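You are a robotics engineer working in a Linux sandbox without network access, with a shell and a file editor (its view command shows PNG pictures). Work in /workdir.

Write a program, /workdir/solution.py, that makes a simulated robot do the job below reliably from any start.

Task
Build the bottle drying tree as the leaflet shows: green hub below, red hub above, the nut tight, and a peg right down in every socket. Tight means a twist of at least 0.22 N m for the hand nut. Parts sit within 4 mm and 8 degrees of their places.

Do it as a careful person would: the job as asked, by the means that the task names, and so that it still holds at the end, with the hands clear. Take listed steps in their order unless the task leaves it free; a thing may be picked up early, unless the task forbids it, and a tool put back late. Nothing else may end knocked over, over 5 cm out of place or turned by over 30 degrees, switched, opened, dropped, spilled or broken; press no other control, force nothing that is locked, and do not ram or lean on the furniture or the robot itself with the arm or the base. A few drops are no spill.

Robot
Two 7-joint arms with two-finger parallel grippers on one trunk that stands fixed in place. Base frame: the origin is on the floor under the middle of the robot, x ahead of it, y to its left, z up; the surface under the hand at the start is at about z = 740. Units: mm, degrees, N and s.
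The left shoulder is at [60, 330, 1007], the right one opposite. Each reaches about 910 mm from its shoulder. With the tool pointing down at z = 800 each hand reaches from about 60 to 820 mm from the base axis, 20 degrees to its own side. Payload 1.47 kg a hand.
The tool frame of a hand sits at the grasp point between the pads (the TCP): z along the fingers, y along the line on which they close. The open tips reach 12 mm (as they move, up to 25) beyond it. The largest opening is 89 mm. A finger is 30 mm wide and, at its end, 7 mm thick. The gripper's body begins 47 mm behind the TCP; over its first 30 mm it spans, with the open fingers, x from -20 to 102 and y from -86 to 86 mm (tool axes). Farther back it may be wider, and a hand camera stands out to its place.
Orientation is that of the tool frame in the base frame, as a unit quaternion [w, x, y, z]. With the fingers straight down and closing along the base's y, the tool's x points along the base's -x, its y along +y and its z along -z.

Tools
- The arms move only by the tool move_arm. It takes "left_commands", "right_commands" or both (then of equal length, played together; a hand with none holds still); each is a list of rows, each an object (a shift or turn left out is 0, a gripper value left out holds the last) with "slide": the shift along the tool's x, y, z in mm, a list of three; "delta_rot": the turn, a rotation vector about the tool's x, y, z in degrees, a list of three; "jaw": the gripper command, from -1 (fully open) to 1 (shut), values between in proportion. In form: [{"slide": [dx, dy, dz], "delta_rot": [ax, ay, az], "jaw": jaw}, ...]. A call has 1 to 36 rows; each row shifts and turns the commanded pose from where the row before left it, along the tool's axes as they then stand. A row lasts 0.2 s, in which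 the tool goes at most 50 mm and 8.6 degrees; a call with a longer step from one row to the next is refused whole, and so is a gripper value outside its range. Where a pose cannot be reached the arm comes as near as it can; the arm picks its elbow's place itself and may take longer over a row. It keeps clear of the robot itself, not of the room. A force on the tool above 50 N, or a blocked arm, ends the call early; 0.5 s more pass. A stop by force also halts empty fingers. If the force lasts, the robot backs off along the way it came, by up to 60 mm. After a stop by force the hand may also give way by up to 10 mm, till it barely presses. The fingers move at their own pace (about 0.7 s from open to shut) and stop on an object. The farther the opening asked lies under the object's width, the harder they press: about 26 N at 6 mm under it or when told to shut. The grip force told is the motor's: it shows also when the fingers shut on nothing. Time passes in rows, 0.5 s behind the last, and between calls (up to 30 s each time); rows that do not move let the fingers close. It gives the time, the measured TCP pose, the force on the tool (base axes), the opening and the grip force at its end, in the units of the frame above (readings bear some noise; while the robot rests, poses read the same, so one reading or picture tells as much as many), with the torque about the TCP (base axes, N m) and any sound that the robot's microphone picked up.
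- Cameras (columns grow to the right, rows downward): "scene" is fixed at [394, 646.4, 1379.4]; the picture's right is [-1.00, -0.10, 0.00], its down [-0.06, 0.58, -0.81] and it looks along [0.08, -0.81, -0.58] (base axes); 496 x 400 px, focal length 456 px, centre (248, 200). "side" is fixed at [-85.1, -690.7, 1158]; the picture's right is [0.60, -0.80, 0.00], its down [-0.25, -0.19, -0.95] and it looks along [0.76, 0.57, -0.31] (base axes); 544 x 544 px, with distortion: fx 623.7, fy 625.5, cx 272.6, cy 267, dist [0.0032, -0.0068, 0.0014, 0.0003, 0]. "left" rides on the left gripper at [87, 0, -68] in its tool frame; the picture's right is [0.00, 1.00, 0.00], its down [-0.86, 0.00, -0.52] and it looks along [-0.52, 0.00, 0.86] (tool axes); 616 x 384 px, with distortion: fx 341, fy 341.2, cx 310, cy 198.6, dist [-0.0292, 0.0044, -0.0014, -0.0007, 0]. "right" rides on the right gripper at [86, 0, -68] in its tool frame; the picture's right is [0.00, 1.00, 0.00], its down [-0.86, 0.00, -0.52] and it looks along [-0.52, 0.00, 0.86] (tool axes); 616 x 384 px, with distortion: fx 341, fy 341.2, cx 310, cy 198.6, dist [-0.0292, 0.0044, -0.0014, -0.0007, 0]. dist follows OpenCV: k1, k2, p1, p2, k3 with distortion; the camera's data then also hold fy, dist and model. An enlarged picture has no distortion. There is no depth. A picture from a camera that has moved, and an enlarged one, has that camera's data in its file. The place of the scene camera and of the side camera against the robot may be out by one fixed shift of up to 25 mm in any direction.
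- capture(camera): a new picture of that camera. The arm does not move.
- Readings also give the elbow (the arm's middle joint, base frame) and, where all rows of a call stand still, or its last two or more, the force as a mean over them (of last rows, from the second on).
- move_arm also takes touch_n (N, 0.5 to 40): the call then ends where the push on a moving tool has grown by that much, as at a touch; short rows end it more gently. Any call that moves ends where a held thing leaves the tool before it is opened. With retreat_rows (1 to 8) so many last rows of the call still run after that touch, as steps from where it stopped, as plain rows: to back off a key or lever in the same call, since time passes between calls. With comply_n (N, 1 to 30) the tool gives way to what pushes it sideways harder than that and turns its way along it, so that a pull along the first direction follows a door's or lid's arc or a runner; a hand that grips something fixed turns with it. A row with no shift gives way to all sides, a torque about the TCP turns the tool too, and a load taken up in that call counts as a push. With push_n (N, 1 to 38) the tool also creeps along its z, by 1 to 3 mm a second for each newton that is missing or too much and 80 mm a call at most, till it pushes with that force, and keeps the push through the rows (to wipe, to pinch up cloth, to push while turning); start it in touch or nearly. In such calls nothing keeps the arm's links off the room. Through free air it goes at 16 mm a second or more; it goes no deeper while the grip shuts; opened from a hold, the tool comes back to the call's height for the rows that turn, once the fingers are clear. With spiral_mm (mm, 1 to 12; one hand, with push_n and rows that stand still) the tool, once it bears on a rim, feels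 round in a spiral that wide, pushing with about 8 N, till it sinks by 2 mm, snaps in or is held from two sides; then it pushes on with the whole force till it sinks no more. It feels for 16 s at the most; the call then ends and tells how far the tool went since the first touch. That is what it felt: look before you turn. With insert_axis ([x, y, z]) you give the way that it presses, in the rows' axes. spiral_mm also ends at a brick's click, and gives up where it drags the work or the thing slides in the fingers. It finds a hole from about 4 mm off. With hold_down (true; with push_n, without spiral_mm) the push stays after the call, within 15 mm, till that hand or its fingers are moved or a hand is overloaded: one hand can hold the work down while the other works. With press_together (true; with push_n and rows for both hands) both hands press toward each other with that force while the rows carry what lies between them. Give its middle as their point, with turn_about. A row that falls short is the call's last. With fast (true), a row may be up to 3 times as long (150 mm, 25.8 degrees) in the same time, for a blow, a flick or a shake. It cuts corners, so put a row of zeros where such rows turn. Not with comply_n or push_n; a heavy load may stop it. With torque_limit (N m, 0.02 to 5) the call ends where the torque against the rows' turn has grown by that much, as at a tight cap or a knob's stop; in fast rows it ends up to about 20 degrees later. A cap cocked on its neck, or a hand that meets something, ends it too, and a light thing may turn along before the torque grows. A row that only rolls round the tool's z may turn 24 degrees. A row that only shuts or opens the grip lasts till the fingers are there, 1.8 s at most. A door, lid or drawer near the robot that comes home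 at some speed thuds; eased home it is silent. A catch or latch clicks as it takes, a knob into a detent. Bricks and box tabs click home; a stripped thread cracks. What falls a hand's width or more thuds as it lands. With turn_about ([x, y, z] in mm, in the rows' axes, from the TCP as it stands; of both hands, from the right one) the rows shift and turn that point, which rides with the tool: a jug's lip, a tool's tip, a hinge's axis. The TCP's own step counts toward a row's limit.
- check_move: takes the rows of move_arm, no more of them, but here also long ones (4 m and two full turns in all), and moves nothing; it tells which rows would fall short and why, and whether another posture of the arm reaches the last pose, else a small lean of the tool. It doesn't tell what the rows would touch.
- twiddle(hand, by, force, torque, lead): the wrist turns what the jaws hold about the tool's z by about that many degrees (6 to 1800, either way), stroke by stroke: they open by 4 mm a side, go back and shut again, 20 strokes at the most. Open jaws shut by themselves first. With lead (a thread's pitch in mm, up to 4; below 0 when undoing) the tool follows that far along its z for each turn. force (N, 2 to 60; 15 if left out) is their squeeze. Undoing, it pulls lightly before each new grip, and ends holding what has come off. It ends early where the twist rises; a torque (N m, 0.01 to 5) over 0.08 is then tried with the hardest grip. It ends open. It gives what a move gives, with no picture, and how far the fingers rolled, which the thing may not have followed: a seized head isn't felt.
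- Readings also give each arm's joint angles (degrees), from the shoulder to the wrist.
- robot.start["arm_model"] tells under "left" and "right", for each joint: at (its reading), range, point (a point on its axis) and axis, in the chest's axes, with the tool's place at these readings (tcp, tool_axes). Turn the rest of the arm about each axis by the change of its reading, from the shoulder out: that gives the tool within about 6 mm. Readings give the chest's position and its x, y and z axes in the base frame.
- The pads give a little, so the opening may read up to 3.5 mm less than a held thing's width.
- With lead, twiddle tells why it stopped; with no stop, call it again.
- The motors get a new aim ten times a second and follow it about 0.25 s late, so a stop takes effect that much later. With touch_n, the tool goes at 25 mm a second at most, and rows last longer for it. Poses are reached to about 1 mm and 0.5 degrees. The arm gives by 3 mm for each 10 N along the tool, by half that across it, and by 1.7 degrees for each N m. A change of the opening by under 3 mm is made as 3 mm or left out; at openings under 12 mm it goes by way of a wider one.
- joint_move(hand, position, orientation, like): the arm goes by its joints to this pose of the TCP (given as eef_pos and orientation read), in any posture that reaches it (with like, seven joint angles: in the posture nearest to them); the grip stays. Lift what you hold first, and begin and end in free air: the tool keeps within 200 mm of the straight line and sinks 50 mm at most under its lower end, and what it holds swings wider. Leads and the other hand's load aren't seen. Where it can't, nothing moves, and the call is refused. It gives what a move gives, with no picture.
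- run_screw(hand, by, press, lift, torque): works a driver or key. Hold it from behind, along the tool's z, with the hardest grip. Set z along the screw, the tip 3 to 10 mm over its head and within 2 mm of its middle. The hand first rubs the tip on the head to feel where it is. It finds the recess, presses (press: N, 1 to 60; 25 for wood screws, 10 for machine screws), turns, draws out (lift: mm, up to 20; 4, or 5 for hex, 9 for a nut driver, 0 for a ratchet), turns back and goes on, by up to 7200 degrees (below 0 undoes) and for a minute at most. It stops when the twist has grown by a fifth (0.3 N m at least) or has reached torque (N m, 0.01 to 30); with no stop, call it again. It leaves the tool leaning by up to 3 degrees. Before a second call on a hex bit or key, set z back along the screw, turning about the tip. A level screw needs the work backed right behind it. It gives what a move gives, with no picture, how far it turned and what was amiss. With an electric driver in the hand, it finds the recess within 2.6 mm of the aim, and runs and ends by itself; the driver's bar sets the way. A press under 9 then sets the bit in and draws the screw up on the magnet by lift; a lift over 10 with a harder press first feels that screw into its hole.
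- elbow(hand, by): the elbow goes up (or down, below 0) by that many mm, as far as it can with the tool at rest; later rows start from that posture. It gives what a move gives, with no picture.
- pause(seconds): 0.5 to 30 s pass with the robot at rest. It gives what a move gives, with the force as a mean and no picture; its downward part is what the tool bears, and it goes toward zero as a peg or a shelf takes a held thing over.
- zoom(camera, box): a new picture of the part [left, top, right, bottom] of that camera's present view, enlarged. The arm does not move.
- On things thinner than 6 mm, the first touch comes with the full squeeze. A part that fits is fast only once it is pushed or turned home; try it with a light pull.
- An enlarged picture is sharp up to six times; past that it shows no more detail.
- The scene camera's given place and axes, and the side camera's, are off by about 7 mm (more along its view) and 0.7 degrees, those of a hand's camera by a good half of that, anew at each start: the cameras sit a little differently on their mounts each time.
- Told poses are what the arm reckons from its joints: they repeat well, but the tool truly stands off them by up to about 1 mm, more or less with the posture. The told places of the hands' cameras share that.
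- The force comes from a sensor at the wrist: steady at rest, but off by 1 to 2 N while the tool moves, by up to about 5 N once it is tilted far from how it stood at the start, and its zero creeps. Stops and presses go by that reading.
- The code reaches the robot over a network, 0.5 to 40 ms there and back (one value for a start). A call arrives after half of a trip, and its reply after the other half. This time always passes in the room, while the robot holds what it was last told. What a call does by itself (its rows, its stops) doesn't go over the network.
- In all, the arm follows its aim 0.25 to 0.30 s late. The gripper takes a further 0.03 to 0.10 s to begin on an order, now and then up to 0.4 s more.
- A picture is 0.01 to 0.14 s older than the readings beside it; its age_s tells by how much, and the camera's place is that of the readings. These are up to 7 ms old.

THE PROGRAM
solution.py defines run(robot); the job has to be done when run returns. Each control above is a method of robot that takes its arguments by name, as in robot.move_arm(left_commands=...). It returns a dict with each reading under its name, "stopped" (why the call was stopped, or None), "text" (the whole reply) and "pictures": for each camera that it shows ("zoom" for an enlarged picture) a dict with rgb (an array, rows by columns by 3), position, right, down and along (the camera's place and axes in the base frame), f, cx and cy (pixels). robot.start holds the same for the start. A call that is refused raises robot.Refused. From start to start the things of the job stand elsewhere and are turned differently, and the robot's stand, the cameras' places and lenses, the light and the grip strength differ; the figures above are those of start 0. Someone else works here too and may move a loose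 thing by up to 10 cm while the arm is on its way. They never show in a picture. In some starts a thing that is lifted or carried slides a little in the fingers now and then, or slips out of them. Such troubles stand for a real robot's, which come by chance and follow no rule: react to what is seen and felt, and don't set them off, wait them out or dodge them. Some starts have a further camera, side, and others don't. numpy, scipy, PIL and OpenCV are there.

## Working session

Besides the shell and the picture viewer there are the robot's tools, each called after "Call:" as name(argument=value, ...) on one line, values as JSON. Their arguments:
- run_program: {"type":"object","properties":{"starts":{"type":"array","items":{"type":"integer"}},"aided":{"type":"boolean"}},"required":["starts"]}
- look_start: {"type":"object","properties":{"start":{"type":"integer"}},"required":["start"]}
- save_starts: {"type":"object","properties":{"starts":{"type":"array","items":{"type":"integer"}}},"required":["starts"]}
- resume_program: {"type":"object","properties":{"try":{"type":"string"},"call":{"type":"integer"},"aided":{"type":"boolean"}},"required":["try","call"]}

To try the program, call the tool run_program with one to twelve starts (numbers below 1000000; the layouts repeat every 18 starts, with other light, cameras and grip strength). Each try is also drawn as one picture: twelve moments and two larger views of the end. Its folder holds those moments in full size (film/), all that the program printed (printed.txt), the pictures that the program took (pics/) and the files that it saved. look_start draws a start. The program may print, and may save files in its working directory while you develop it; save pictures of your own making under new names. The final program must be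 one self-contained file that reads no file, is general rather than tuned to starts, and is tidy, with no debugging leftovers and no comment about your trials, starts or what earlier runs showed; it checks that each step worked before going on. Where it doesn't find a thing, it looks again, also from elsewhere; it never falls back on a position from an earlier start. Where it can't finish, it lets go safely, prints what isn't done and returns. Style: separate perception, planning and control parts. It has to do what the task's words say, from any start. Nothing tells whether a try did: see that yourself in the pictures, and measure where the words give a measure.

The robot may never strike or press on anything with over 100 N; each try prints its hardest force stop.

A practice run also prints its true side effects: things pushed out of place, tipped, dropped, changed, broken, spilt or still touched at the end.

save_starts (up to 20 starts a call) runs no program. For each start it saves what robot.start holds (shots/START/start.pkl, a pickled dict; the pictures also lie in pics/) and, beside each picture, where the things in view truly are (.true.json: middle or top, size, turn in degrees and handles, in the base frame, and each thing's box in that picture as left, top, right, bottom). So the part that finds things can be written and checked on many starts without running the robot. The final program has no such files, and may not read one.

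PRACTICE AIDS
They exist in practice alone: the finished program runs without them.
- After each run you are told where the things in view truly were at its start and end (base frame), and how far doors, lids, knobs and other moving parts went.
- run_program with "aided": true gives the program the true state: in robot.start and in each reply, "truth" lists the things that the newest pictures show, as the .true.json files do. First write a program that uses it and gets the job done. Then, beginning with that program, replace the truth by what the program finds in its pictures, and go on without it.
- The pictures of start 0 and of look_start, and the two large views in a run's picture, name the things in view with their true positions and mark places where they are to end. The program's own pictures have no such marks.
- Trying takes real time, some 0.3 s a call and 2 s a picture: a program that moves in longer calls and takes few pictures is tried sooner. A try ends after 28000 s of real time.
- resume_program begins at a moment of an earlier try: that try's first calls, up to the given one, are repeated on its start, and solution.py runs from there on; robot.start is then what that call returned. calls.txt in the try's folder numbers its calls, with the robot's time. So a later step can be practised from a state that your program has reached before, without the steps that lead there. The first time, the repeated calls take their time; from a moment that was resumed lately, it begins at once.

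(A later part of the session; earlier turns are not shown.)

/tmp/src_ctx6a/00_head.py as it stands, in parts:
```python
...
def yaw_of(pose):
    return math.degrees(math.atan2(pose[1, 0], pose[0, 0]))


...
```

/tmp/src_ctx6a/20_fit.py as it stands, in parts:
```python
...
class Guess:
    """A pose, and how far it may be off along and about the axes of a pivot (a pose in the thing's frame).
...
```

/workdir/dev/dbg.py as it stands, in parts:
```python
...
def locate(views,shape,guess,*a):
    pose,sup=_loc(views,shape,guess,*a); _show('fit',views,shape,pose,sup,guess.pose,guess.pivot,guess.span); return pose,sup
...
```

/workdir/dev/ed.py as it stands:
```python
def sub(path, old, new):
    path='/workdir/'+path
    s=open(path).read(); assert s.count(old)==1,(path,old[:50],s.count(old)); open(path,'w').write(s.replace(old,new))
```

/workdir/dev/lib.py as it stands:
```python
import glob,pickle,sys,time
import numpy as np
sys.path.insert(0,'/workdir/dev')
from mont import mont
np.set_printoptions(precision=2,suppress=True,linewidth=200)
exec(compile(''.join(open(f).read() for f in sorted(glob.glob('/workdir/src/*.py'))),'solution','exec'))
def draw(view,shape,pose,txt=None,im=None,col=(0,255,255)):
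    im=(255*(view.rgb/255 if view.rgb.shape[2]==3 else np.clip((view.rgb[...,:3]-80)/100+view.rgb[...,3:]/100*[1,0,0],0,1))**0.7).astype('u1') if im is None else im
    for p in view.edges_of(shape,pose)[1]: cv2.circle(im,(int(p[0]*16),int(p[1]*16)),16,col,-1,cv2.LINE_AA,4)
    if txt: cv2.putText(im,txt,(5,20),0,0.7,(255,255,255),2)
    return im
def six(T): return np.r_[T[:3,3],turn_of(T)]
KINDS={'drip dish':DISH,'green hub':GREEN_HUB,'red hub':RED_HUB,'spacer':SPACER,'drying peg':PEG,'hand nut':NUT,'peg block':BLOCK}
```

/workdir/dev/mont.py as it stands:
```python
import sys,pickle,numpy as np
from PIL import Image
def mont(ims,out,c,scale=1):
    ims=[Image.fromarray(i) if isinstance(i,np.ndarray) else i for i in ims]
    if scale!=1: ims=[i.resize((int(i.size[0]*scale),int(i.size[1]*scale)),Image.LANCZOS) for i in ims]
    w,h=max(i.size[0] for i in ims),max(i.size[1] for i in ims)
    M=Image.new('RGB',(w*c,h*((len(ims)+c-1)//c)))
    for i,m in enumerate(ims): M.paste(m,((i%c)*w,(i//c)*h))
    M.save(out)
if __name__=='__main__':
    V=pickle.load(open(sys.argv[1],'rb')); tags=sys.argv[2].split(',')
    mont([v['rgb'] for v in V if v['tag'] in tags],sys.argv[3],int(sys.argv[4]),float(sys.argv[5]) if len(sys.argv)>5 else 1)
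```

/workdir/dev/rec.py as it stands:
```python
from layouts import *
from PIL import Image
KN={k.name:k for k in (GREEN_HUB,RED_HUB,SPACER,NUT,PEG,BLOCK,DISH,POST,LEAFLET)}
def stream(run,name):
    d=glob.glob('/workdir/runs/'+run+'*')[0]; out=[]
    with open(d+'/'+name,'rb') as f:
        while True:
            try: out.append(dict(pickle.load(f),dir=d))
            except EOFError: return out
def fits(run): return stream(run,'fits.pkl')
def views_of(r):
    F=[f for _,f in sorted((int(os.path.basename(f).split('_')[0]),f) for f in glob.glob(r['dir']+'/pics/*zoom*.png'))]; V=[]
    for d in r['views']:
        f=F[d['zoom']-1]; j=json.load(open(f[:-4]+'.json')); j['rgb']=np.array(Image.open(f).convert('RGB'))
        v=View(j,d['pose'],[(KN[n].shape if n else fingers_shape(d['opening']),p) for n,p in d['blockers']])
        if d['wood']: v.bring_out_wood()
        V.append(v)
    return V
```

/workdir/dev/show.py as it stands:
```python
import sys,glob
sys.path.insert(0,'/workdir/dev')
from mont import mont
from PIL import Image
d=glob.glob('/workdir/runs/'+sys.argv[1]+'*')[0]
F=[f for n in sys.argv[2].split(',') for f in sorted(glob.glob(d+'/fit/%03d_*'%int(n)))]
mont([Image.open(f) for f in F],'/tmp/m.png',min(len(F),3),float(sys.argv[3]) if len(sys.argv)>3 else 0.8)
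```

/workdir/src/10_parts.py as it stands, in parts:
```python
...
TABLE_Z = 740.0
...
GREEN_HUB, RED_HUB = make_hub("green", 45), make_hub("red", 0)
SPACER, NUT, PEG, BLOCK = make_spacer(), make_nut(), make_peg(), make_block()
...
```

```bash
cd /workdir && cat src/20_fit.py; cat dev/dbg.py
```

```text
# ======================================================================================
# Perception: pictures, and fitting the edges of a shape to them
# ======================================================================================

EDGE_SPACING, FAINT_EDGE, CLEAR_EDGE = 1.5, 0.008, 0.02
FAIR_SUPPORT, GOOD_SUPPORT, SURE_SUPPORT = 0.48, 0.6, 0.85


class View:
    """A picture without lens distortion, the pose of its camera, and the (shape, pose) of what blocks its sight."""

    def __init__(self, picture, pose, blockers=()):
        self.pose, self.blockers = pose, list(blockers)
        self.f, self.centre = float(picture["f"]), np.array([picture["cx"], picture["cy"]], float)
        self.rgb = np.asarray(picture["rgb"], np.uint8)
        self.size = np.array(self.rgb.shape[1::-1])
        if picture.get("dist") is not None:
            ideal = np.array([[self.f, 0, self.centre[0]], [0, self.f, self.centre[1]], [0, 0, 1]])
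            lens = ideal.copy()
            lens[1, 1] = picture.get("fy", self.f)
            maps = cv2.initUndistortRectifyMap(lens, np.asarray(picture["dist"], float), None, ideal,
                                               tuple(self.size.tolist()), cv2.CV_32FC1)
            self.rgb = cv2.remap(self.rgb, *maps, cv2.INTER_LINEAR, borderMode=cv2.BORDER_REPLICATE)

    def project(self, points, pose=None):
        """Pixels and depths of points; pose stands in for the camera's own."""
        local = place(inverse(self.pose if pose is None else pose), points)
        depth = np.maximum(local[..., 2], 1.0)
        return self.f * local[..., :2] / depth[..., None] + self.centre, depth

    def contains(self, pixels, margin=0.0):
        return np.all((pixels >= margin) & (pixels <= self.size - 1 - margin), -1)

    def at_depth(self, pixel, depth):
        return place(self.pose, np.r_[(pixel - self.centre) / self.f, 1.0] * depth)

    def on_level(self, pixel, z):
        """Where the ray through the pixel meets the level z."""
        drop = self.at_depth(pixel, 1.0)[2] - self.pose[2, 3]
        return self.at_depth(pixel, (z - self.pose[2, 3]) / min(drop, -1e-3))

    def bring_out_wood(self):
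        """Trades brightness for hue, in which a peg differs from the table and from its own shadow."""
        colour = self.rgb.astype(np.float32) + 15
        hue = np.log(colour) @ np.float32([1, -1.35, 0.35])
        self.rgb = np.dstack([0.3 * colour + 80, np.minimum(300 * (hue - np.median(hue)), 90)])

    def blocked(self, points, grow):
        """Which points lie behind one of the blockers, these grown by so many mm."""
        hidden = np.zeros(len(points), bool)
        for shape, pose in self.blockers:
            hidden |= shape.hides(place(inverse(pose), points), place(inverse(pose), self.pose[:3, 3]), grow)
        return hidden

    def edges_of(self, shape, pose, margin=0.5):
        """The shape's edge points in sight, margin mm inside the picture: points, pixels, normals, px per mm."""
        eye = place(inverse(pose), self.pose[:3, 3])
        points, directions = shape.outline(eye)
        pixels, depth = self.project(place(pose, points))
        along = self.project(place(pose, points + 0.1 * directions))[0] - pixels
        scale = self.f / np.median(depth)
        seen = self.contains(pixels, margin * scale) & ~shape.hides(points, eye, -0.05)
        seen &= length(along) > 0.012 * self.f / depth
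        seen = np.flatnonzero(seen & ~self.blocked(place(pose, points), 0.8))
        seen = seen[np.unique(pixels[seen] // (EDGE_SPACING * scale) @ [1, 1e4], return_index=True)[1]]
        normals = unit(along[:, ::-1] * [1, -1])
        return points[seen], pixels[seen], normals[seen], scale

    def edge_candidates(self, pixels, normals, reach, scale):
        """Offsets (px) and contrasts of the colour edges along each normal, out to reach px on either side."""
        step = max(0.5, reach / 24)
        blur = max(0.8, 0.7 * step, 0.13 * scale)
        image = cv2.GaussianBlur(self.rgb.astype(np.float32), (0, 0), blur)
        offsets = np.arange(-math.ceil(reach / step) - 2, math.ceil(reach / step) + 3) * step
        spots = pixels[:, None] + offsets[None, :, None] * normals[:, None]
        sideways = 2 * blur * (normals[:, ::-1] * [1, -1])[:, None]
        colours = np.mean([cv2.remap(image, (spots + k * sideways).astype(np.float32), None, cv2.INTER_CUBIC,
                                     borderMode=cv2.BORDER_REPLICATE) for k in range(-2, 3)], 0)
        change = length(colours[:, 2:] - colours[:, :-2]) / (2 * step) * max(1.0, 0.85 * blur)
        contrast = change / (length(colours).mean(1, keepdims=True) + 40)
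        before, here, after = contrast[:, :-2], contrast[:, 1:-1], contrast[:, 2:]
        peak = (here > before) & (here >= after) & (here > FAINT_EDGE) & (here > 0.2 * here.max(1, keepdims=True))
        between = 0.5 * (before - after) / np.minimum(before - 2 * here + after, -1e-9)
        return offsets[2:-2] + np.clip(between, -1, 1) * step, peak * here


def clarity(contrast):
    return contrast ** 2 / (contrast ** 2 + CLEAR_EDGE ** 2)


def borne_out(views, shape, pose):
    """Which of the shape's edge points the views bear out; their share is called the pose's support."""
    found = []
    for view in views:
        _, pixels, normals, scale = view.edges_of(shape, pose)
        if len(pixels) >= 12:
            tolerance = max(1.0, 0.3 * scale)
            places, contrasts = view.edge_candidates(pixels, normals, 4 * tolerance, scale)
            on_edge = (contrasts * (np.abs(places) < tolerance)).max(1)
            found += list(on_edge > np.minimum(0.9 * contrasts.max(1), CLEAR_EDGE))
    return np.array(found or [False])


class Guess:
    """A pose, and how far it may be off along and about the axes of a pivot (a pose in the thing's frame).

    A change is six such amounts.
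    """

    def __init__(self, pose, span, pivot=np.eye(4)):
        self.pose, self.span, self.pivot = pose, np.asarray(span, float), pivot

    def after(self, change):
        return self.pose @ self.pivot @ nudge(change) @ inverse(self.pivot)

    def slopes(self, view, points, change):
        """The pixels of the thing's points, and how they move with each of the six amounts."""
        pixels = view.project(place(self.after(change + 0.01 * np.eye(7, 6)), points))[0]
        return pixels[6], (pixels[:6] - pixels[6]) / 0.01

    def shifted_to(self, view, point, pixel, change):
        """The change, with the likeliest shift added that brings the thing's point to that pixel."""
        now, slopes = self.slopes(view, point, change)
        gain = self.span[:3, None] ** 2 * slopes[:3]
        return change + np.r_[gain @ np.linalg.solve(slopes[:3].T @ gain + 9 * np.eye(2), pixel - now), 0, 0, 0]


def fit_shape(views, shape, guess, change, reach):
    """Goes on from the change, which may be reach mm off, until the shape's edges lie on those in the views."""
    firmness = (2 / guess.span) ** 2

    def clues(view, reach):
        points, pixels, normals, scale = view.edges_of(shape, guess.after(change))
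        if len(points) < 12:
            return None
        window, slopes = max(reach * scale, 3.0), np.sum(guess.slopes(view, points, change)[1] * normals, 2).T
        return (slopes, window) + view.edge_candidates(pixels, normals, window, scale)

    reaches = [reach, reach]
    while reaches[-1] > 0.6:
        reaches.append(reaches[-1] / 2)
    for reach in reaches:
        evidence, start = list(filter(None, (clues(view, reach) for view in views))), change
        for narrowing in (0.8, 0.6, 0.45, 0.35, 0.3, 0.3):
            stiffness, pull = np.diag(firmness), -change * firmness
            for slopes, window, places, contrasts in evidence:
                gaps, width = places - (slopes @ (change - start))[:, None], narrowing * window
                belief = clarity(contrasts) * np.exp(-0.5 * (gaps / width) ** 2)
                best = np.arange(len(gaps)), belief.argmax(1)
                weighted = slopes.T * belief[best] / (3 * width) ** 2
                stiffness, pull = stiffness + weighted @ slopes, pull + weighted @ gaps[best]
            change = change + np.linalg.solve(stiffness, pull)
    return change


def slide_outlines(view, shape, poses, reach, grain):
    """Slides the outline at each pose over the picture, up to reach mm in steps of grain mm.

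    Gives each pose's best score, and the slide (px) that leads to it.
    """
    outlines = [view.edges_of(shape, pose, -reach) for pose in poses]
    shrink = min(1.0, 1 / (grain * outlines[0][3]))
    image = cv2.resize(view.rgb.astype(np.float32), None, fx=shrink, fy=shrink, interpolation=cv2.INTER_AREA)
    image = cv2.GaussianBlur(image, (0, 0), 0.7)
    across, down = (cv2.Sobel(image, cv2.CV_32F, *order) / 8 for order in ((1, 0), (0, 1)))
    change = np.array([length(math.cos(a) * across + math.sin(a) * down) for a in np.arange(12) * np.pi / 12])
    strongest = change.max(0) + 1e-6
    evidence = (change / strongest) ** 8 * clarity(strongest / (length(image) + 40))
    steps = math.ceil(reach * outlines[0][3] * shrink)
    pad = 2 * steps + 2
    evidence = np.pad(evidence, ((0, 0), (pad, pad), (pad, pad)), constant_values=0.2)
    windows = np.lib.stride_tricks.sliding_window_view(evidence, (2 * steps + 1,) * 2, (1, 2))
    scores, slides = np.zeros(len(poses)), np.zeros((len(poses), 2))
    for i, (_, pixels, normals, _) in enumerate(outlines):
        if len(pixels) >= 12:
            corner = np.rint((pixels + 0.5) * shrink - 0.5).astype(int) + pad - steps
            corner = np.clip(corner, 0, np.array(windows.shape[2:0:-1]) - 1)
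            slant = np.rint(np.arctan2(normals[:, 1], normals[:, 0]) * 12 / np.pi).astype(int) % 12
            total = windows[slant, corner[:, 1], corner[:, 0]].sum(0) / (len(pixels) + 30)
            scores[i], slides[i] = total.max(), np.unravel_index(total.argmax(), total.shape)[::-1]
    return scores, (slides - steps) / shrink


def locate(views, shape, guess, grain=1.0):
    """The pose within the guess's span that the views bear out best, and its support."""
    view, middle, random = views[0], shape.points.mean(0), np.random.default_rng(0)

    def fitted(change):
        change = fit_shape(views, shape, guess, change, 2.5 * grain)
        return borne_out(views, shape, guess.after(change)).mean() - 0.02 * np.sum((change / guess.span) ** 2), change

    support, best = fitted(np.zeros(6))
    for share in (1, 0.3, 1, 0.3):
        if support > SURE_SUPPORT:
            break
        centre = best * (share < 1)
        pixel = guess.slopes(view, middle, centre)[0]
        changes = [guess.shifted_to(view, middle, pixel, centre + share * guess.span * random.uniform(-1, 1, 6))
                   for _ in range(80)]
        scores, slides = slide_outlines(view, shape, guess.after(np.array(changes)), share * max(guess.span[:3]), grain)
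        fits = [fitted(guess.shifted_to(view, middle, pixel + slides[i], changes[i])) for i in np.argsort(-scores)[:3]]
        support, best = max(fits + [(support, best)], key=lambda fit: fit[0])
    return guess.after(best), support


def guess_held(kind, pose, slide, tip):
    """A part at that pose in the tool's frame, which may have slid, tipped and rolled between the pads."""
    hold, roll = inverse(pose), 0.1 if kind is PEG else min(3 * slide, 30)
    pads = upright(0, 0, place(hold, 10 * Z)[2], yaw_of(hold @ spin(Z, 90)))
    return Guess(pose, [1.5, slide, slide, tip, 1.5, roll], pads)


def locate_held(views, kind, pose):
    """The pose and support of a part between the pads, all in the tool's frame.

    It is taken to have stayed put unless that explains clearly less.
    """
    stayed, slid = (locate(views, kind.shape, guess_held(kind, pose, *play)) for play in ((2, 1.5), (12, 20)))
    explained = [borne_out(views, kind.shape, fit[0]).sum() for fit in (stayed, slid)]
    return slid if explained[1] > 1.1 * explained[0] else stayed


def locate_tumbled(views, kind, spot, reach):
    """The pose and support of a part that lies any way up, its middle within reach mm of the spot."""
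    view, middle = views[0], shift(kind.height / 2 * Z)
    poses = frame(Rotation.from_quat(np.random.default_rng(0).normal(size=(1500, 4))).as_matrix(), spot)
    poses = poses[np.abs(poses[:, 2, 2]) <= (0.7 if kind is PEG else 1)] @ inverse(middle)
    blockers, view.blockers = view.blockers, []
    scores, slides = slide_outlines(view, kind.shape, poses, reach, 1.5)
    view.blockers, (pixel, depth), fits = blockers, view.project(spot), []
    for i in np.argsort(-scores)[:16]:
        pose = shift(view.at_depth(pixel + slides[i], depth) - spot) @ poses[i]
        for count, off in ((1, 4.0), (len(views), 12.0)):
            guess = Guess(pose, [20, 20, 20, 25, 25, 25], middle)
            pose = guess.after(fit_shape(views[:count], kind.shape, guess, np.zeros(6), off))
        body = place(pose, kind.balls[:, :3])
        possible = min(each.blocked(body, 1.0).mean() for each in views) < 0.4
        possible &= len(views) == 1 or body[:, 2].min() > TABLE_Z + 3
        fits.append((pose, borne_out(views, kind.shape, pose).mean() * possible))
    return max(fits, key=lambda fit: fit[1])



# ---------------- debugging (development only) ----------------
import pickle, time, os, sys
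np.set_printoptions(precision=2,suppress=True,linewidth=200)
def six(T): return np.r_[T[:3,3],turn_of(T)]
_SPENT={}; _N=[0]; _CALLS=[0]; _T0=time.time(); _JOB=[None]; _ZOOMS=[0]
_KINDS=(GREEN_HUB,RED_HUB,SPACER,NUT,PEG,BLOCK,DISH,POST,LEAFLET)
def log(*a):
    with open('log.txt','a') as f: print('[%d]'%_CALLS[0],*a,file=f)
_call=Link.call
def _counted(self,control,**k):
    _CALLS[0]+=1
    t=time.time()
    try: r=_call(self,control,**k); _SPENT[control]=_SPENT.get(control,0)+time.time()-t
    except NoWay as e: log('REFUSED',e); raise
    if r.get('stopped'): log('      stop:',control,'touch' if 'changed by as much' in r['stopped'] else r['stopped'][:200])
    if control=='twiddle': log('      twiddle',r.get('fingers rolled'),r.get('strokes'),r[k['hand']+'_eef_pos'])
    for key in r:
        if 'sound' in key or 'heard' in key: log('      SOUND',key,r[key])
    if control=='zoom': _ZOOMS[0]+=1
    return r
Link.call=_counted
def _kn(shape): return next((k.name for k in _KINDS if k.shape is shape),None)
def _show(how,views,shape,pose,sup,guess=None,pivot=np.eye(4),span=None):
    name=_kn(shape)
    os.makedirs('fit',exist_ok=True); _N[0]+=1
    for j,v in enumerate(views):
        im=(255*(v.plain/255)**0.7).astype('u1')
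        for p in v.edges_of(shape,pose)[1]: cv2.circle(im,(int(p[0]*16),int(p[1]*16)),14,(0,255,255),-1,cv2.LINE_AA,4)
        cv2.putText(im,'%d [%d] %s %.2f'%(_N[0],_CALLS[0],name,sup),(5,20),0,0.7,(255,255,255),2)
        cv2.imwrite('fit/%03d_%d_%s.jpg'%(_N[0],j,name.replace(' ','')),im[...,::-1],[1,80])
    with open('fits.pkl','ab') as f: pickle.dump(dict(n=_N[0],how=how,call=_CALLS[0],name=name,pose=pose,sup=sup,guess=guess,pivot=pivot,span=span,
        views=[dict(zoom=v.zoom,pose=v.pose,opening=v.opening,wood=v.rgb.shape[2]==4,blockers=[(_kn(s),p) for s,p in v.blockers]) for v in views]),f)
    log('   '+how,_N[0],name,'sup %.2f'%sup,'at',pose[:3,3],'yaw %.1f op %.1f'%(yaw_of(pose),views[-1].opening),*(['d',six(inverse(guess@pivot)@pose@pivot)] if how=='fit' else ['axis',pose[:3,2]]))
_loc=locate
def locate(views,shape,guess,*a):
    pose,sup=_loc(views,shape,guess,*a); _show('fit',views,shape,pose,sup,guess.pose,guess.pivot,guess.span); return pose,sup
_lt=locate_tumbled
def locate_tumbled(views,kind,spot,reach):
    pose,sup=_lt(views,kind,spot,reach); _show('tumbled',views,kind.shape,pose,sup,spot,span=reach); return pose,sup
_vf=Arm.view_from
def _v(self,p):
    v=_vf(self,p); v.opening=self.opening; v.plain=v.rgb; v.zoom=_ZOOMS[0]; return v
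Arm.view_from=_v
def _name(x):
    if isinstance(x,Arm): return x.side
    if isinstance(x,Thing): return '%s%s'%(x.kind.name,x.pose[:3,3].round())
    if isinstance(x,Kind): return x.name
    if isinstance(x,Errand): return 'errand(%.2f %s %s tilt %.0f to %s)'%(x.cost,x.arm.side,_name(x.part),np.degrees(np.arctan2(x.hold[2,0],-x.hold[2,2])),_name(x.seat))
    if isinstance(x,(int,float)): return '%.2f'%x
    if isinstance(x,np.ndarray) and x.shape==(4,4): return str(six(x))
    if isinstance(x,tuple): return ' '.join(map(_name,x))
    return ''
def _trace(owner,names):
    for n in names.split():
        def w(f,n):
            def g(*a,**k):
                if n not in('feed','twist_felt'): log('>',n,*map(_name,a))
                t=time.process_time()
                r=f(*a,**k)
                if n=='feed': log('   feed to %.1f -> %.1f'%(a[4],r),'F',rotate(inverse(a[3].pose),a[1].reading('mean force')-a[5]),'off',six(inverse(a[3].pose)@a[2].pose),'op %.1f'%a[1].opening)
                elif n=='errands': log('< errands',len(r),'cpu %.1f'%(time.process_time()-t))
                elif r is not None: log('<',n,_name(r))
                return r
            return g
        if owner is None: globals()[n]=w(globals()[n],n)
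        else: setattr(owner,n,w(getattr(owner,n),n))
_trace(None,'solve_mount'); _trace(Scout,'survey calibrate inspect_tree inspect height_in track_down take_bearings inspect_held'); _trace(Fitter,'pick set_down slide_on screw_on plug_in feed press_home let_go')
_trace(Arm,'tighten twist_felt'); _trace(Job,'put_by plan_relay leave'); _trace(Bench,'regain lose')
_rest=Arm.rest
def _r(self):
    F=_rest(self); f=sys._getframe(1); L=f.f_locals
    if f.f_code.co_name=='feed' and 'line' in L:
        with open('feed.txt','a') as o: print('[%d]'%_CALLS[0],L['part'].kind.name,'at',six(inverse(L['seat'].pose)@L['part'].pose)[:3].round(1),'F',rotate(inverse(L['seat'].pose),F-L['idle']).round(1),file=o)
    if f.f_code.co_name=='twist_felt':
        with open('feed.txt','a') as o: print('[%d]'%_CALLS[0],'twist',self.pose[:3,3].round(1),'%.1f'%yaw_of(self.pose),'F',F.round(1),'M',self.reading('moment'),self.opening,file=o)
    return F
Arm.rest=_r
def _state():
    job=_JOB[0]; T=job.bench.things
    return dict(call=_CALLS[0],outline=job.bench.outline,things=[(t.kind.name,t.local,t.holder.side if isinstance(t.holder,Arm) else T.index(t.holder) if t.holder else None,t.astray) for t in T],
                arms={a.side:dict(joints=a.joints,opening=a.opening,mount=a.mount,pose=a.pose,kin=a.kinematics.__dict__) for a in job.crew.arms},done=[T.index(t) for t in job.done])
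_enter=Crew.enter
def _e(self,arm,routes,opening,extra_cost=0.0):
    try: return _enter(self,arm,routes,opening,extra_cost)
    except NoWay:
        log('   enter failed: feasible',np.isfinite(self.rate(arm,routes,opening)[0]).sum(),'of',len(routes),'now clear %.1f'%self.obstacles(arm).clearance(arm.kinematics,arm.joints,arm.opening,self.load(arm))[0])
        with open('noway.pkl','ab') as f: pickle.dump(dict(_state(),arm=arm.side,routes=routes,opening=opening),f)
        raise
Crew.enter=_e
_si=Setback.__init__
def _s(self,*a):
    _si(self,*a); log('SETBACK',*a)
    if _JOB[0]:
        with open('states.pkl','ab') as f: pickle.dump(_state(),f)
Setback.__init__=_s
_ji=Job.__init__
def _j(self,robot): _ji(self,robot); _JOB[0]=self
Job.__init__=_j
_run=run
def run(robot):
    try: _run(robot)
    finally: log('real time %.0f'%(time.time()-_T0),{k:round(v) for k,v in _SPENT.items()},'cpu',time.process_time(),time.strftime('%H:%M:%S'))
```

```bash
cd /workdir && grep -n "tumbled\|SETBACK\|INJECT\|regain\|> pick\|set_down" runs/021_start65/log.txt | tr -s ' ' | cut -c1-170 | head -70; python3 dev/show.py 021_start65 53,54 0.7
```

```text
37:[112] > pick errand(1.14 left green hub[395. 136. 740.] tilt -48 to green hub[571. -34. 774.]) 60.00
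42:[130] INJECT drop green hub[582. -61. 964.]
44:[133] SETBACK injected drop of the green hub
61:[161] tumbled 39 green hub sup 0.92 at [ 732.56 -182.02 785.79] yaw 25.9 op 88.8 axis [-0.36 0.75 -0.56]
62:[171] tumbled 40 green hub sup 0.78 at [ 732.46 -182.73 787.47] yaw 25.7 op 88.8 axis [-0.36 0.75 -0.56]
63:[171] > regain green hub[582. -61. 964.] [ 732.46 -182.73 787.47 -121.65 -27.75 14.79]
68:[181] > pick errand(3.41 right green hub[ 732. -183. 787.] tilt -97 to green hub[380. 70. 740.]) 60.00
72:[195] > set_down right green hub[ 733. -182. 846.] green hub[380. 70. 740.]
91:[238] tumbled 53 green hub sup 0.95 at [405.76 69.49 753.05] yaw 90.0 op 88.8 axis [-0.85 -0. 0.53]
92:[247] tumbled 54 green hub sup 0.32 at [400.14 88.87 792.89] yaw 140.1 op 88.8 axis [-0.71 -0.48 -0.51]
93:[251] tumbled 55 green hub sup 0.96 at [405.86 70.39 752.92] yaw -90.2 op 88.8 axis [-0.85 0. 0.53]
94:[260] tumbled 56 green hub sup 0.00 at [405.08 69.62 752.78] yaw 89.9 op 88.8 axis [-0.84 -0. 0.54]
95:[264] tumbled 57 green hub sup 0.98 at [404.92 69.64 752.56] yaw 179.8 op 88.8 axis [-0.84 0. 0.53]
96:[274] tumbled 58 green hub sup 0.00 at [405.2 69.76 753.04] yaw 89.9 op 88.8 axis [-0.85 0. 0.53]
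97:[280] tumbled 59 green hub sup 0.97 at [406.12 70.75 753.27] yaw -89.8 op 88.8 axis [-0.85 -0. 0.53]
98:[291] tumbled 60 green hub sup 0.00 at [405.05 69.86 752.85] yaw 89.9 op 88.8 axis [-0.84 -0. 0.53]
99:[297] tumbled 61 green hub sup 0.97 at [406.97 70.46 752.73] yaw -89.9 op 88.8 axis [-0.85 -0. 0.53]
100:[306] tumbled 62 green hub sup 0.00 at [405.48 69.56 753.31] yaw 89.8 op 88.8 axis [-0.85 0. 0.53]
101:[313] tumbled 63 green hub sup 0.94 at [405.7 69. 754.11] yaw 90.0 op 88.8 axis [-0.85 0. 0.53]
102:[326] tumbled 64 green hub sup 0.00 at [405.25 69.67 752.89] yaw 89.9 op 88.8 axis [-0.85 -0. 0.53]
103:[330] tumbled 65 green hub sup 0.96 at [407.94 69.73 753.89] yaw 90.1 op 88.8 axis [-0.85 -0. 0.53]
104:[339] tumbled 66 green hub sup 0.00 at [405.47 69.77 753.55] yaw 89.8 op 88.8 axis [-0.85 0. 0.53]
105:[346] tumbled 67 green hub sup 0.92 at [406.06 69.39 753.86] yaw 89.9 op 88.8 axis [-0.85 0. 0.53]
106:[360] tumbled 68 green hub sup 0.29 at [400.03 88.96 792.98] yaw 140.0 op 88.8 axis [-0.71 -0.48 -0.5 ]
107:[374] tumbled 69 green hub sup 0.96 at [405.77 70.31 753.71] yaw 179.7 op 88.8 axis [-0.85 -0. 0.53]
108:[388] tumbled 70 green hub sup 0.00 at [405.2 69.67 753.01] yaw 89.9 op 88.8 axis [-0.84 -0. 0.53]
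109:[392] tumbled 71 green hub sup 0.94 at [404.94 70.06 754.13] yaw 90.1 op 88.8 axis [-0.85 -0. 0.53]
110:[404] tumbled 72 green hub sup 0.00 at [405.27 69.83 753.53] yaw 89.9 op 88.8 axis [-0.85 0. 0.53]
111:[404] SETBACK the green hub is nowhere to be found
122:[421] tumbled 79 green hub sup 0.95 at [405.87 69.67 753. ] yaw 90.0 op 88.8 axis [-0.85 -0. 0.53]
123:[430] tumbled 80 green hub sup 0.00 at [405.25 69.76 752.75] yaw 90.0 op 88.8 axis [-0.85 -0. 0.53]
124:[434] tumbled 81 green hub sup 0.96 at [405.63 70.11 752.98] yaw 89.9 op 88.8 axis [-0.85 0. 0.53]
125:[443] tumbled 82 green hub sup 0.00 at [405.22 69.7 752.86] yaw 90.0 op 88.8 axis [-0.85 -0. 0.53]
126:[447] tumbled 83 green hub sup 0.97 at [404.66 69.4 752.5 ] yaw 89.9 op 88.8 axis [-0.85 0. 0.53]
127:[457] tumbled 84 green hub sup 0.00 at [405.69 69.92 753.58] yaw 89.8 op 88.8 axis [-0.85 0. 0.53]
128:[463] tumbled 85 green hub sup 0.96 at [405.52 70.52 753.11] yaw 90.2 op 88.8 axis [-0.85 -0. 0.53]
129:[474] tumbled 86 green hub sup 0.00 at [405.21 69.69 752.95] yaw 90.0 op 88.8 axis [-0.84 -0. 0.53]
130:[480] tumbled 87 green hub sup 0.98 at [407.8 70.21 752.99] yaw -90.0 op 88.8 axis [-0.85 -0. 0.53]
131:[489] tumbled 88 green hub sup 0.26 at [391.85 54.36 793.99] yaw 95.4 op 88.8 axis [-0.36 0.52 -0.78]
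132:[496] tumbled 89 green hub sup 0.93 at [405.48 69.16 753.98] yaw 0.4 op 88.8 axis [-0.85 0. 0.53]
133:[509] tumbled 90 green hub sup 0.00 at [405.42 69.81 753.03] yaw 90.0 op 88.8 axis [-0.85 -0. 0.53]
134:[513] tumbled 91 green hub sup 0.94 at [407.97 69.83 754.03] yaw 90.0 op 88.8 axis [-0.85 -0. 0.53]
135:[522] tumbled 92 green hub sup 0.00 at [405.19 70.01 752.88] yaw 89.9 op 88.8 axis [-0.85 0. 0.53]
136:[529] tumbled 93 green hub sup 0.93 at [406.38 70.05 754.15] yaw 0.2 op 88.8 axis [-0.85 0. 0.53]
137:[543] tumbled 94 green hub sup 0.00 at [405.22 69.59 752.59] yaw 89.9 op 88.8 axis [-0.85 -0. 0.53]
138:[557] tumbled 95 green hub sup 0.97 at [405.63 70.28 753.23] yaw 90.0 op 88.8 axis [-0.85 -0. 0.53]
139:[571] tumbled 96 green hub sup 0.00 at [405.08 69.77 752.96] yaw 90.0 op 88.8 axis [-0.84 -0. 0.53]
140:[575] tumbled 97 green hub sup 0.93 at [405.15 69.98 754.16] yaw 90.1 op 88.8 axis [-0.85 -0. 0.53]
141:[587] tumbled 98 green hub sup 0.00 at [405.21 69.77 753.76] yaw 90.0 op 88.8 axis [-0.85 -0. 0.53]
142:[587] SETBACK the green hub is nowhere to be found
153:[604] tumbled 105 green hub sup 0.97 at [405.83 69.28 753.12] yaw 179.9 op 88.8 axis [-0.85 -0. 0.53]
154:[613] tumbled 106 green hub sup 0.00 at [405.34 69.56 752.96] yaw 90.0 op 88.8 axis [-0.85 -0. 0.53]
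155:[617] tumbled 107 green hub sup 0.96 at [405.91 70.25 753.14] yaw -90.1 op 88.8 axis [-0.85 -0. 0.53]
156:[626] tumbled 108 green hub sup 0.00 at [405.07 69.71 752.61] yaw 89.9 op 88.8 axis [-0.84 0. 0.54]
157:[630] tumbled 109 green hub sup 0.97 at [405.14 69.52 752.76] yaw -90.1 op 88.8 axis [-0.85 0. 0.53]
158:[640] tumbled 110 green hub sup 0.00 at [405.4 69.81 753.38] yaw 89.7 op 88.8 axis [-0.85 0. 0.53]
159:[646] tumbled 111 green hub sup 0.97 at [405.99 70.67 753.12] yaw 90.1 op 88.8 axis [-0.85 -0. 0.53]
160:[657] tumbled 112 green hub sup 0.00 at [405.14 69.79 752.7 ] yaw 89.8 op 88.8 axis [-0.84 0. 0.54]
161:[663] tumbled 113 green hub sup 0.97 at [406.92 69.94 753.14] yaw -90.0 op 88.8 axis [-0.85 -0. 0.53]
162:[672] tumbled 114 green hub sup 0.31 at [392.87 53.87 792.95] yaw 94.5 op 88.8 axis [-0.39 0.54 -0.75]
163:[679] tumbled 115 green hub sup 0.95 at [405.44 69.28 753.73] yaw -90.0 op 88.8 axis [-0.85 0. 0.53]
164:[692] tumbled 116 green hub sup 0.32 at [399.84 88.93 792.65] yaw 140.3 op 88.8 axis [-0.71 -0.49 -0.5 ]
165:[696] tumbled 117 green hub sup 0.96 at [407.45 69.27 753.86] yaw 90.0 op 88.8 axis [-0.85 -0. 0.53]
166:[705] tumbled 118 green hub sup 0.00 at [405.43 69.69 753.01] yaw 89.7 op 88.8 axis [-0.84 0. 0.54]
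167:[712] tumbled 119 green hub sup 0.94 at [406.21 69.9 754.18] yaw 90.0 op 88.8 axis [-0.85 0. 0.53]
168:[727] tumbled 120 green hub sup 0.00 at [405.47 69.72 753.09] yaw 89.8 op 88.8 axis [-0.85 0. 0.53]
169:[740] tumbled 121 green hub sup 0.95 at [405.89 70.43 753.28] yaw 90.0 op 88.8 axis [-0.85 -0. 0.53]
170:[754] tumbled 122 green hub sup 0.00 at [405.22 69.65 752.69] yaw 89.9 op 88.8 axis [-0.85 0. 0.53]
171:[758] tumbled 123 green hub sup 0.93 at [406. 69.69 754.23] yaw 0.2 op 88.8 axis [-0.85 0. 0.53]
172:[770] tumbled 124 green hub sup 0.00 at [405.49 70.09 753.88] yaw 90.1 op 88.8 axis [-0.85 -0.01 0.53]
```

View /tmp/m.png

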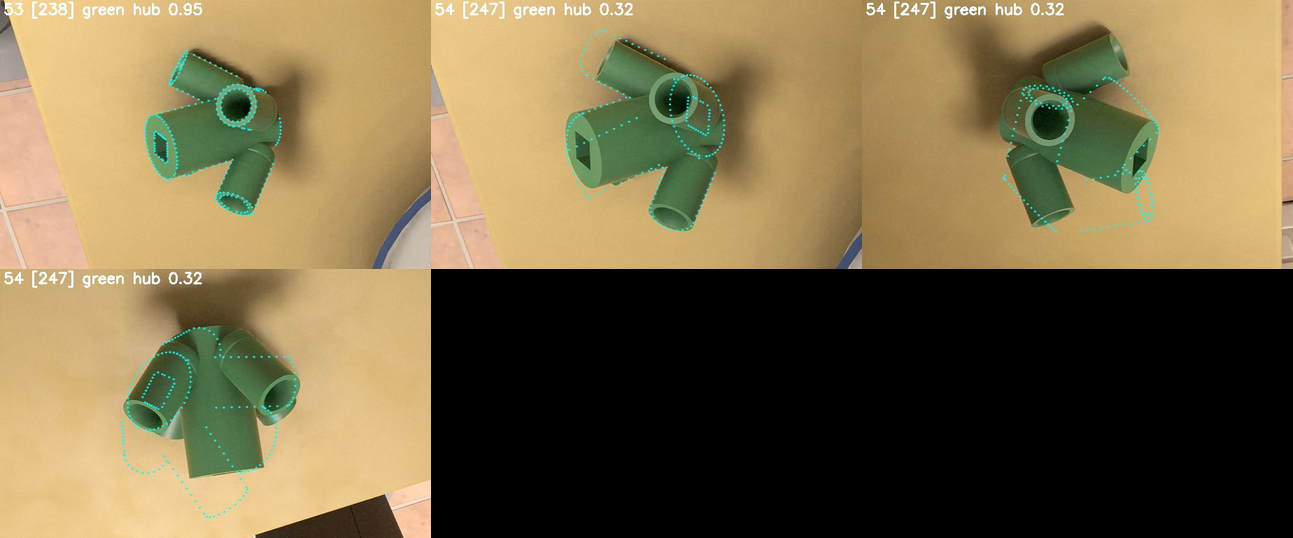

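```bash
cd /workdir && python3 - <<'E'
import sys; sys.path.insert(0,'dev')
from ed import sub
sub('src/20_fit.py',"body[:, 2].min() > TABLE_Z + 3\n","body[:, 2].min() > TABLE_Z + 3 * (kind is PEG)\n")
E
sed -n 30,45p runs/021_start65/log.txt | tr -s ' ' | cut -c1-170; python3 dev/show.py 021_start65 29,30,31 0.7
```

```text
[100] fit 22 green hub sup 0.96 at [394.97 136.38 739.81] yaw -19.4 op 88.8 d [ 0.78 0.69 -0.19 0.02 0.01 0.15]
[101] fit 23 spacer sup 1.00 at [606.51 280.3 739.94] yaw -32.0 op 88.8 d [-4.52 -0.42 -0.06 -0. -0. -0.33]
[103] fit 24 block sup 0.88 at [ 615.63 -305.62 739.95] yaw -77.3 op 88.8 d [-1.89 -3.93 -0.05 0.02 0. -0.19]
[104] fit 25 red hub sup 0.90 at [ 457.88 -321.72 739.9 ] yaw -9.6 op 88.8 d [-0.16 0.26 -0.1 -0. 0.01 -0.18]
[105] fit 26 nut sup 0.79 at [ 710.95 -210.05 739.92] yaw -10.6 op 88.8 d [ 0.94 0.11 -0.08 -0. 0.01 -0.54]
[105] > inspect_tree 
[109] fit 27 post sup 0.95 at [571.08 -34.25 932.28] yaw 18.5 op 88.8 d [ 1.94 -0.66 -0.22 0.01 -0. 18.45]
[112] > pick errand(1.14 left green hub[395. 136. 740.] tilt -48 to green hub[571. -34. 774.]) 60.00
[117] fit 28 green hub sup 0.49 at [398.02 134.71 739.42] yaw 161.2 op 49.9 d [-3.44 0.57 -0.58 -0. 0. 0.56]
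[120] fit 29 green hub sup 0.50 at [397.17 134.98 739.34] yaw 162.3 op 49.9 d [ 0.89 0.01 -0.08 -0.01 -0. 1.09]
[123] fit 30 green hub sup 0.49 at [397.14 135.34 739.12] yaw 158.6 op 49.9 d [ 0.14 -0.33 -0.22 0. -0.01 -3.64]
[125] > slide_on left green hub[397. 136. 799.] green hub[571. -34. 774.]
[130] INJECT drop green hub[582. -61. 964.]
[131] SOUND heard thud
[133] SETBACK injected drop of the green hub
[134] > let_go left green hub[582. -61. 964.]
```

View /tmp/m.png

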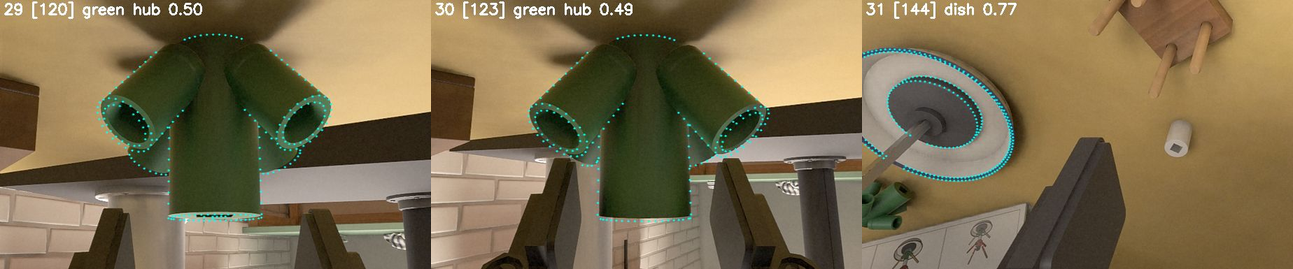

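```bash
cd /workdir && sed -n 1,29p runs/021_start65/log.txt | tr -s ' ' | cut -c1-170; cat dev/layouts.py | head -20; cat dev/build.sh; cat > /tmp/a.py <<'E'
import sys; sys.path.insert(0,'/workdir/dev')
from rec import *
for r in fits('021_start65'):
    if r['n'] in (28,29,30):
        V=views_of(r)
        for span in ([8,8,0.5,.1,.1,30],[8,8,3,.1,.1,30],[8,8,4,2,2,30]):
            p,s=locate(V,GREEN_HUB.shape,Guess(r['guess'],span)); print(r['n'],span,'%.2f'%s,p[:3,3].round(2),p[:3,2].round(3),round(yaw_of(p),1))
E
OMP_NUM_THREADS=1 python3 /tmp/a.py
```

```text
[4] > survey 
[15] fit 1 dish sup 0.76 at [573.03 -30.97 733.37] yaw -0.0 op 88.8 d [ 19.03 -26.97 -6.63 0.22 -0.05 0. ]
[16] fit 2 block sup 0.85 at [423.78 289.57 728.72] yaw -57.3 op 88.8 d [ 2.89 -1.76 -11.28 -0.12 -0.56 -57.35]
[17] fit 3 green hub sup 0.95 at [400.51 137.93 729.55] yaw -19.5 op 88.8 d [ 5.18 -5.63 -10.45 0.1 -0.29 -19.54]
[18] fit 4 spacer sup 0.98 at [612.4 281.61 731.34] yaw -31.7 op 88.8 d [ 6.4 -1.29 -8.66 -0.1 -0.39 -31.71]
[20] fit 5 block sup 0.77 at [ 617.08 -302.18 739.44] yaw -77.1 op 88.8 d [ -2.92 -0.18 -0.56 -0.03 -0.21 -77.14]
[21] fit 6 red hub sup 0.92 at [ 458.29 -319.03 740.64] yaw -9.4 op 88.8 d [-0.15 -0.36 0.64 -0.33 0.23 -9.4 ]
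[22] fit 7 nut sup 0.81 at [ 713.79 -205.49 737.06] yaw -10.0 op 88.8 d [ 3.79 2.51 -2.94 0.15 0.53 -10.02]
[42] > calibrate left
[46] fit 8 green hub sup 0.92 at [396.33 130.21 728.51] yaw -19.7 op 88.8 d [ -1.36 -8.67 -11.49 -0.24 0.18 -0.11]
[49] fit 9 green hub sup 0.97 at [394.58 143. 730.16] yaw -19.8 op 88.8 d [-7.28 2.8 -9.84 0.39 -0.03 -0.23]
[52] fit 10 green hub sup 0.96 at [387.67 134.15 729.99] yaw -19.7 op 88.8 d [-10.83 -7.86 -10.01 0.18 0.32 -0.18]
[56] fit 11 green hub sup 0.95 at [394.15 136.89 727.97] yaw -19.5 op 88.8 d [ -5.65 -3.1 -12.03 -0.14 -0.68 0.06]
[62] fit 12 green hub sup 0.93 at [398.52 137.7 727.65] yaw -19.6 op 88.8 d [ -1.8 -0.88 -12.35 -0.3 -0.15 -0.09]
[67] fit 13 green hub sup 0.93 at [392.16 135.36 727.12] yaw -19.5 op 88.8 d [ -7.01 -5.21 -12.88 0.68 -0.12 0.02]
[67] > solve_mount 
[67] < solve_mount [ -3.9 3.25 -11.15 0.37 0.25 -0.02] 1.06
[67] > calibrate right
[74] fit 14 red hub sup 0.93 at [ 454.62 -319.5 741.61] yaw -9.5 op 88.8 d [-3.54 -1.06 1.61 -0.42 -0.36 -0.13]
[77] fit 15 red hub sup 0.93 at [ 460.89 -323.9 742.86] yaw -9.6 op 88.8 d [ 3.36 -4.38 2.86 0.3 0.38 -0.18]
[81] fit 16 red hub sup 0.96 at [ 455.15 -325.19 742.84] yaw -9.7 op 88.8 d [-2.09 -6.59 2.84 0.35 -0.45 -0.25]
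[85] fit 17 red hub sup 0.93 at [ 461.48 -320.03 741. ] yaw -9.3 op 88.8 d [ 3.31 -0.46 1. -0.13 0.15 0.13]
[89] fit 18 red hub sup 0.92 at [ 460.21 -325.68 741.01] yaw -9.2 op 88.8 d [ 2.98 -6.25 1.01 0.24 0.19 0.2 ]
[93] fit 19 red hub sup 0.94 at [ 453.03 -321.04 741.25] yaw -9.2 op 88.8 d [-4.86 -2.85 1.25 0.08 -0.35 0.19]
[93] > solve_mount 
[93] < solve_mount [-4.62 -3.25 1.13 -0.19 0.2 0.39] 0.36
[93] > survey 
[98] fit 20 dish sup 0.77 at [569.15 -33.59 739.83] yaw -0.0 op 88.8 d [ -6.85 -11.59 -0.17 0.04 0.04 0. ]
[99] fit 21 block sup 0.97 at [417.43 288.03 739.8 ] yaw -57.2 op 88.8 d [-3. 0.72 -0.2 -0. -0. 0.18]
from lib import *
import json,os
LEAF={2:(955,-107,-83),4:(883,-327,-83.5),8:(829,104,-90),9:(958,-253,-72),13:(886,-398,-101),14:(868,-75,-68),15:(927,-87,-89)}
def layout(s):
    T={}
    for f in glob.glob(f'/workdir/shots/{s}/pics/*.true.json'):
        d=json.load(open(f)); d=d if isinstance(d,list) else d.get('things',d)
        for t in d: T[(t['name'],tuple(t['centre']))]=t
    if os.path.exists(f'/workdir/data/survey_{s}.pkl'):
        for d in pickle.load(open(f'/workdir/data/survey_{s}.pkl','rb')):
            for t in d['truth']: T[(t['name'],tuple(t['centre']))]=t
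    things=[Thing(KINDS[n],upright(*c[:2],740,t['yaw'])) for (n,c),t in T.items() if n in KINDS and n not in('drying peg','peg block')]
    for side in(1,-1):
        P=[t for (n,c),t in T.items() if n=='drying peg' and c[1]*side>0]
        b=Thing(BLOCK,upright(*np.mean([t['centre'][:2] for t in P],0),740,P[0]['yaw'])); things.append(b)
        things+=[Thing(PEG,h,b) for h in BLOCK_HOLES]
    l=next(((*c[:2],t['yaw']) for (n,c),t in T.items() if n=='leaflet'),LEAF.get(s,(900,-300,-90)))
    things.append(Thing(LEAFLET,upright(l[0],l[1],740,l[2]+90)@shift([-96,0,0])))
    st=pickle.load(open(f'/workdir/shots/{s}/start.pkl','rb'))
    chest=frame(np.transpose(st['chest axes']),st['chest position'])
#!/bin/bash
# build.sh [extra dev files]: concatenates src and the extras into solution.py
cd /workdir; cat src/*.py > solution.py; for f in "$@"; do cat dev/$f >> solution.py; done; python3 -m py_compile solution.py && wc -l solution.py
28 [8, 8, 0.5, 0.1, 0.1, 30] 0.49 [398.02 134.71 739.42] [-0. -0.  1.] 161.2
28 [8, 8, 3, 0.1, 0.1, 30] 0.98 [395.54 135.37 738.36] [ 0. -0.  1.] 160.5
28 [8, 8, 4, 2, 2, 30] 0.98 [395.27 135.44 738.4 ] [ 0.01 -0.    1.  ] 160.6
29 [8, 8, 0.5, 0.1, 0.1, 30] 0.50 [397.17 134.98 739.34] [-0. -0.  1.] 162.3
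29 [8, 8, 3, 0.1, 0.1, 30] 0.92 [395.66 135.54 738.38] [ 0. -0.  1.] 160.5
29 [8, 8, 4, 2, 2, 30] 0.92 [395.37 135.61 738.46] [ 0.01 -0.    1.  ] 160.5
30 [8, 8, 0.5, 0.1, 0.1, 30] 0.49 [397.14 135.34 739.12] [ 0. -0.  1.] 158.6
30 [8, 8, 3, 0.1, 0.1, 30] 0.94 [395.44 135.61 738.24] [ 0. -0.  1.] 160.5
30 [8, 8, 4, 2, 2, 30] 0.96 [395.22 135.64 738.37] [ 0.01 -0.    1.  ] 160.6
```

```bash
cd /workdir && grep -h "< solve_mount" runs/01[4-9]*/log.txt runs/02*/log.txt | tr -s ' ' | awk '{print $NF, $0}' | sort -rn | head -14; cat dev/t8.py
```

```text
2.96 [100] < solve_mount [-0.06 1.59 -8.03 -0.69 0.32 0.24] 2.96
1.06 [67] < solve_mount [ -3.9 3.25 -11.15 0.37 0.25 -0.02] 1.06
0.55 [64] < solve_mount [-2.4 0.05 6.8 -0.11 0.14 0.09] 0.55
0.49 [64] < solve_mount [ 0.41 2.04 -3.2 -0.12 -0.13 0. ] 0.49
0.48 [88] < solve_mount [-2.47 0.43 -3.14 -0.09 -0.04 -0.04] 0.48
0.48 [67] < solve_mount [-6.84 -0.13 7.99 -0.35 -0.44 -0.17] 0.48
0.48 [58] < solve_mount [-6.27 1.54 9.64 -0.57 0.01 0.47] 0.48
0.45 [68] < solve_mount [-2.19 4.3 8.53 -0.01 -0.04 -0.06] 0.45
0.44 [68] < solve_mount [-2.34 -0.24 6.76 -0.14 0.07 0.05] 0.44
0.43 [63] < solve_mount [ 1.57 -0.44 -0.57 -0.13 -0.12 -0.07] 0.43
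0.42 [91] < solve_mount [-2.54 -0.49 7.66 -0.39 -0.14 -0. ] 0.42
0.42 [64] < solve_mount [ 2.7 2.34 -4.66 -0.19 -0.06 -0.18] 0.42
0.42 [59] < solve_mount [ 0.34 -0.12 -1.35 0.48 0.04 0.5 ] 0.42
0.41 [88] < solve_mount [-0.36 -1.73 1.03 -0.15 0.14 -0.08] 0.41
from rec import *
name=sys.argv[1]; out={}
for run in sys.argv[2:]:
    for r in fits(run):
        if r['name']!=name or r['how']!='fit': continue
        g=Guess(r['guess'],r['span'],r['pivot']); p,s=locate(views_of(r),KN[name].shape,g)
        out.setdefault(tuple(r['span']),[]).append((run,r['n'],r['sup'],s,*six(inverse(r['guess']@r['pivot'])@p@r['pivot'])))
for k,v in out.items():
    a=np.array([x[2:] for x in v]); print(np.array(k),len(v),'old',np.percentile(a[:,0],[0,10,50]),'new',np.percentile(a[:,1],[0,10,50]),'\n   median d',np.median(a[:,2:],0),'sd',a[:,2:].std(0))
    print('   low:',[(x[0][-2:],x[1],round(float(x[3]),2)) for x in v if x[3]<0.72])
```

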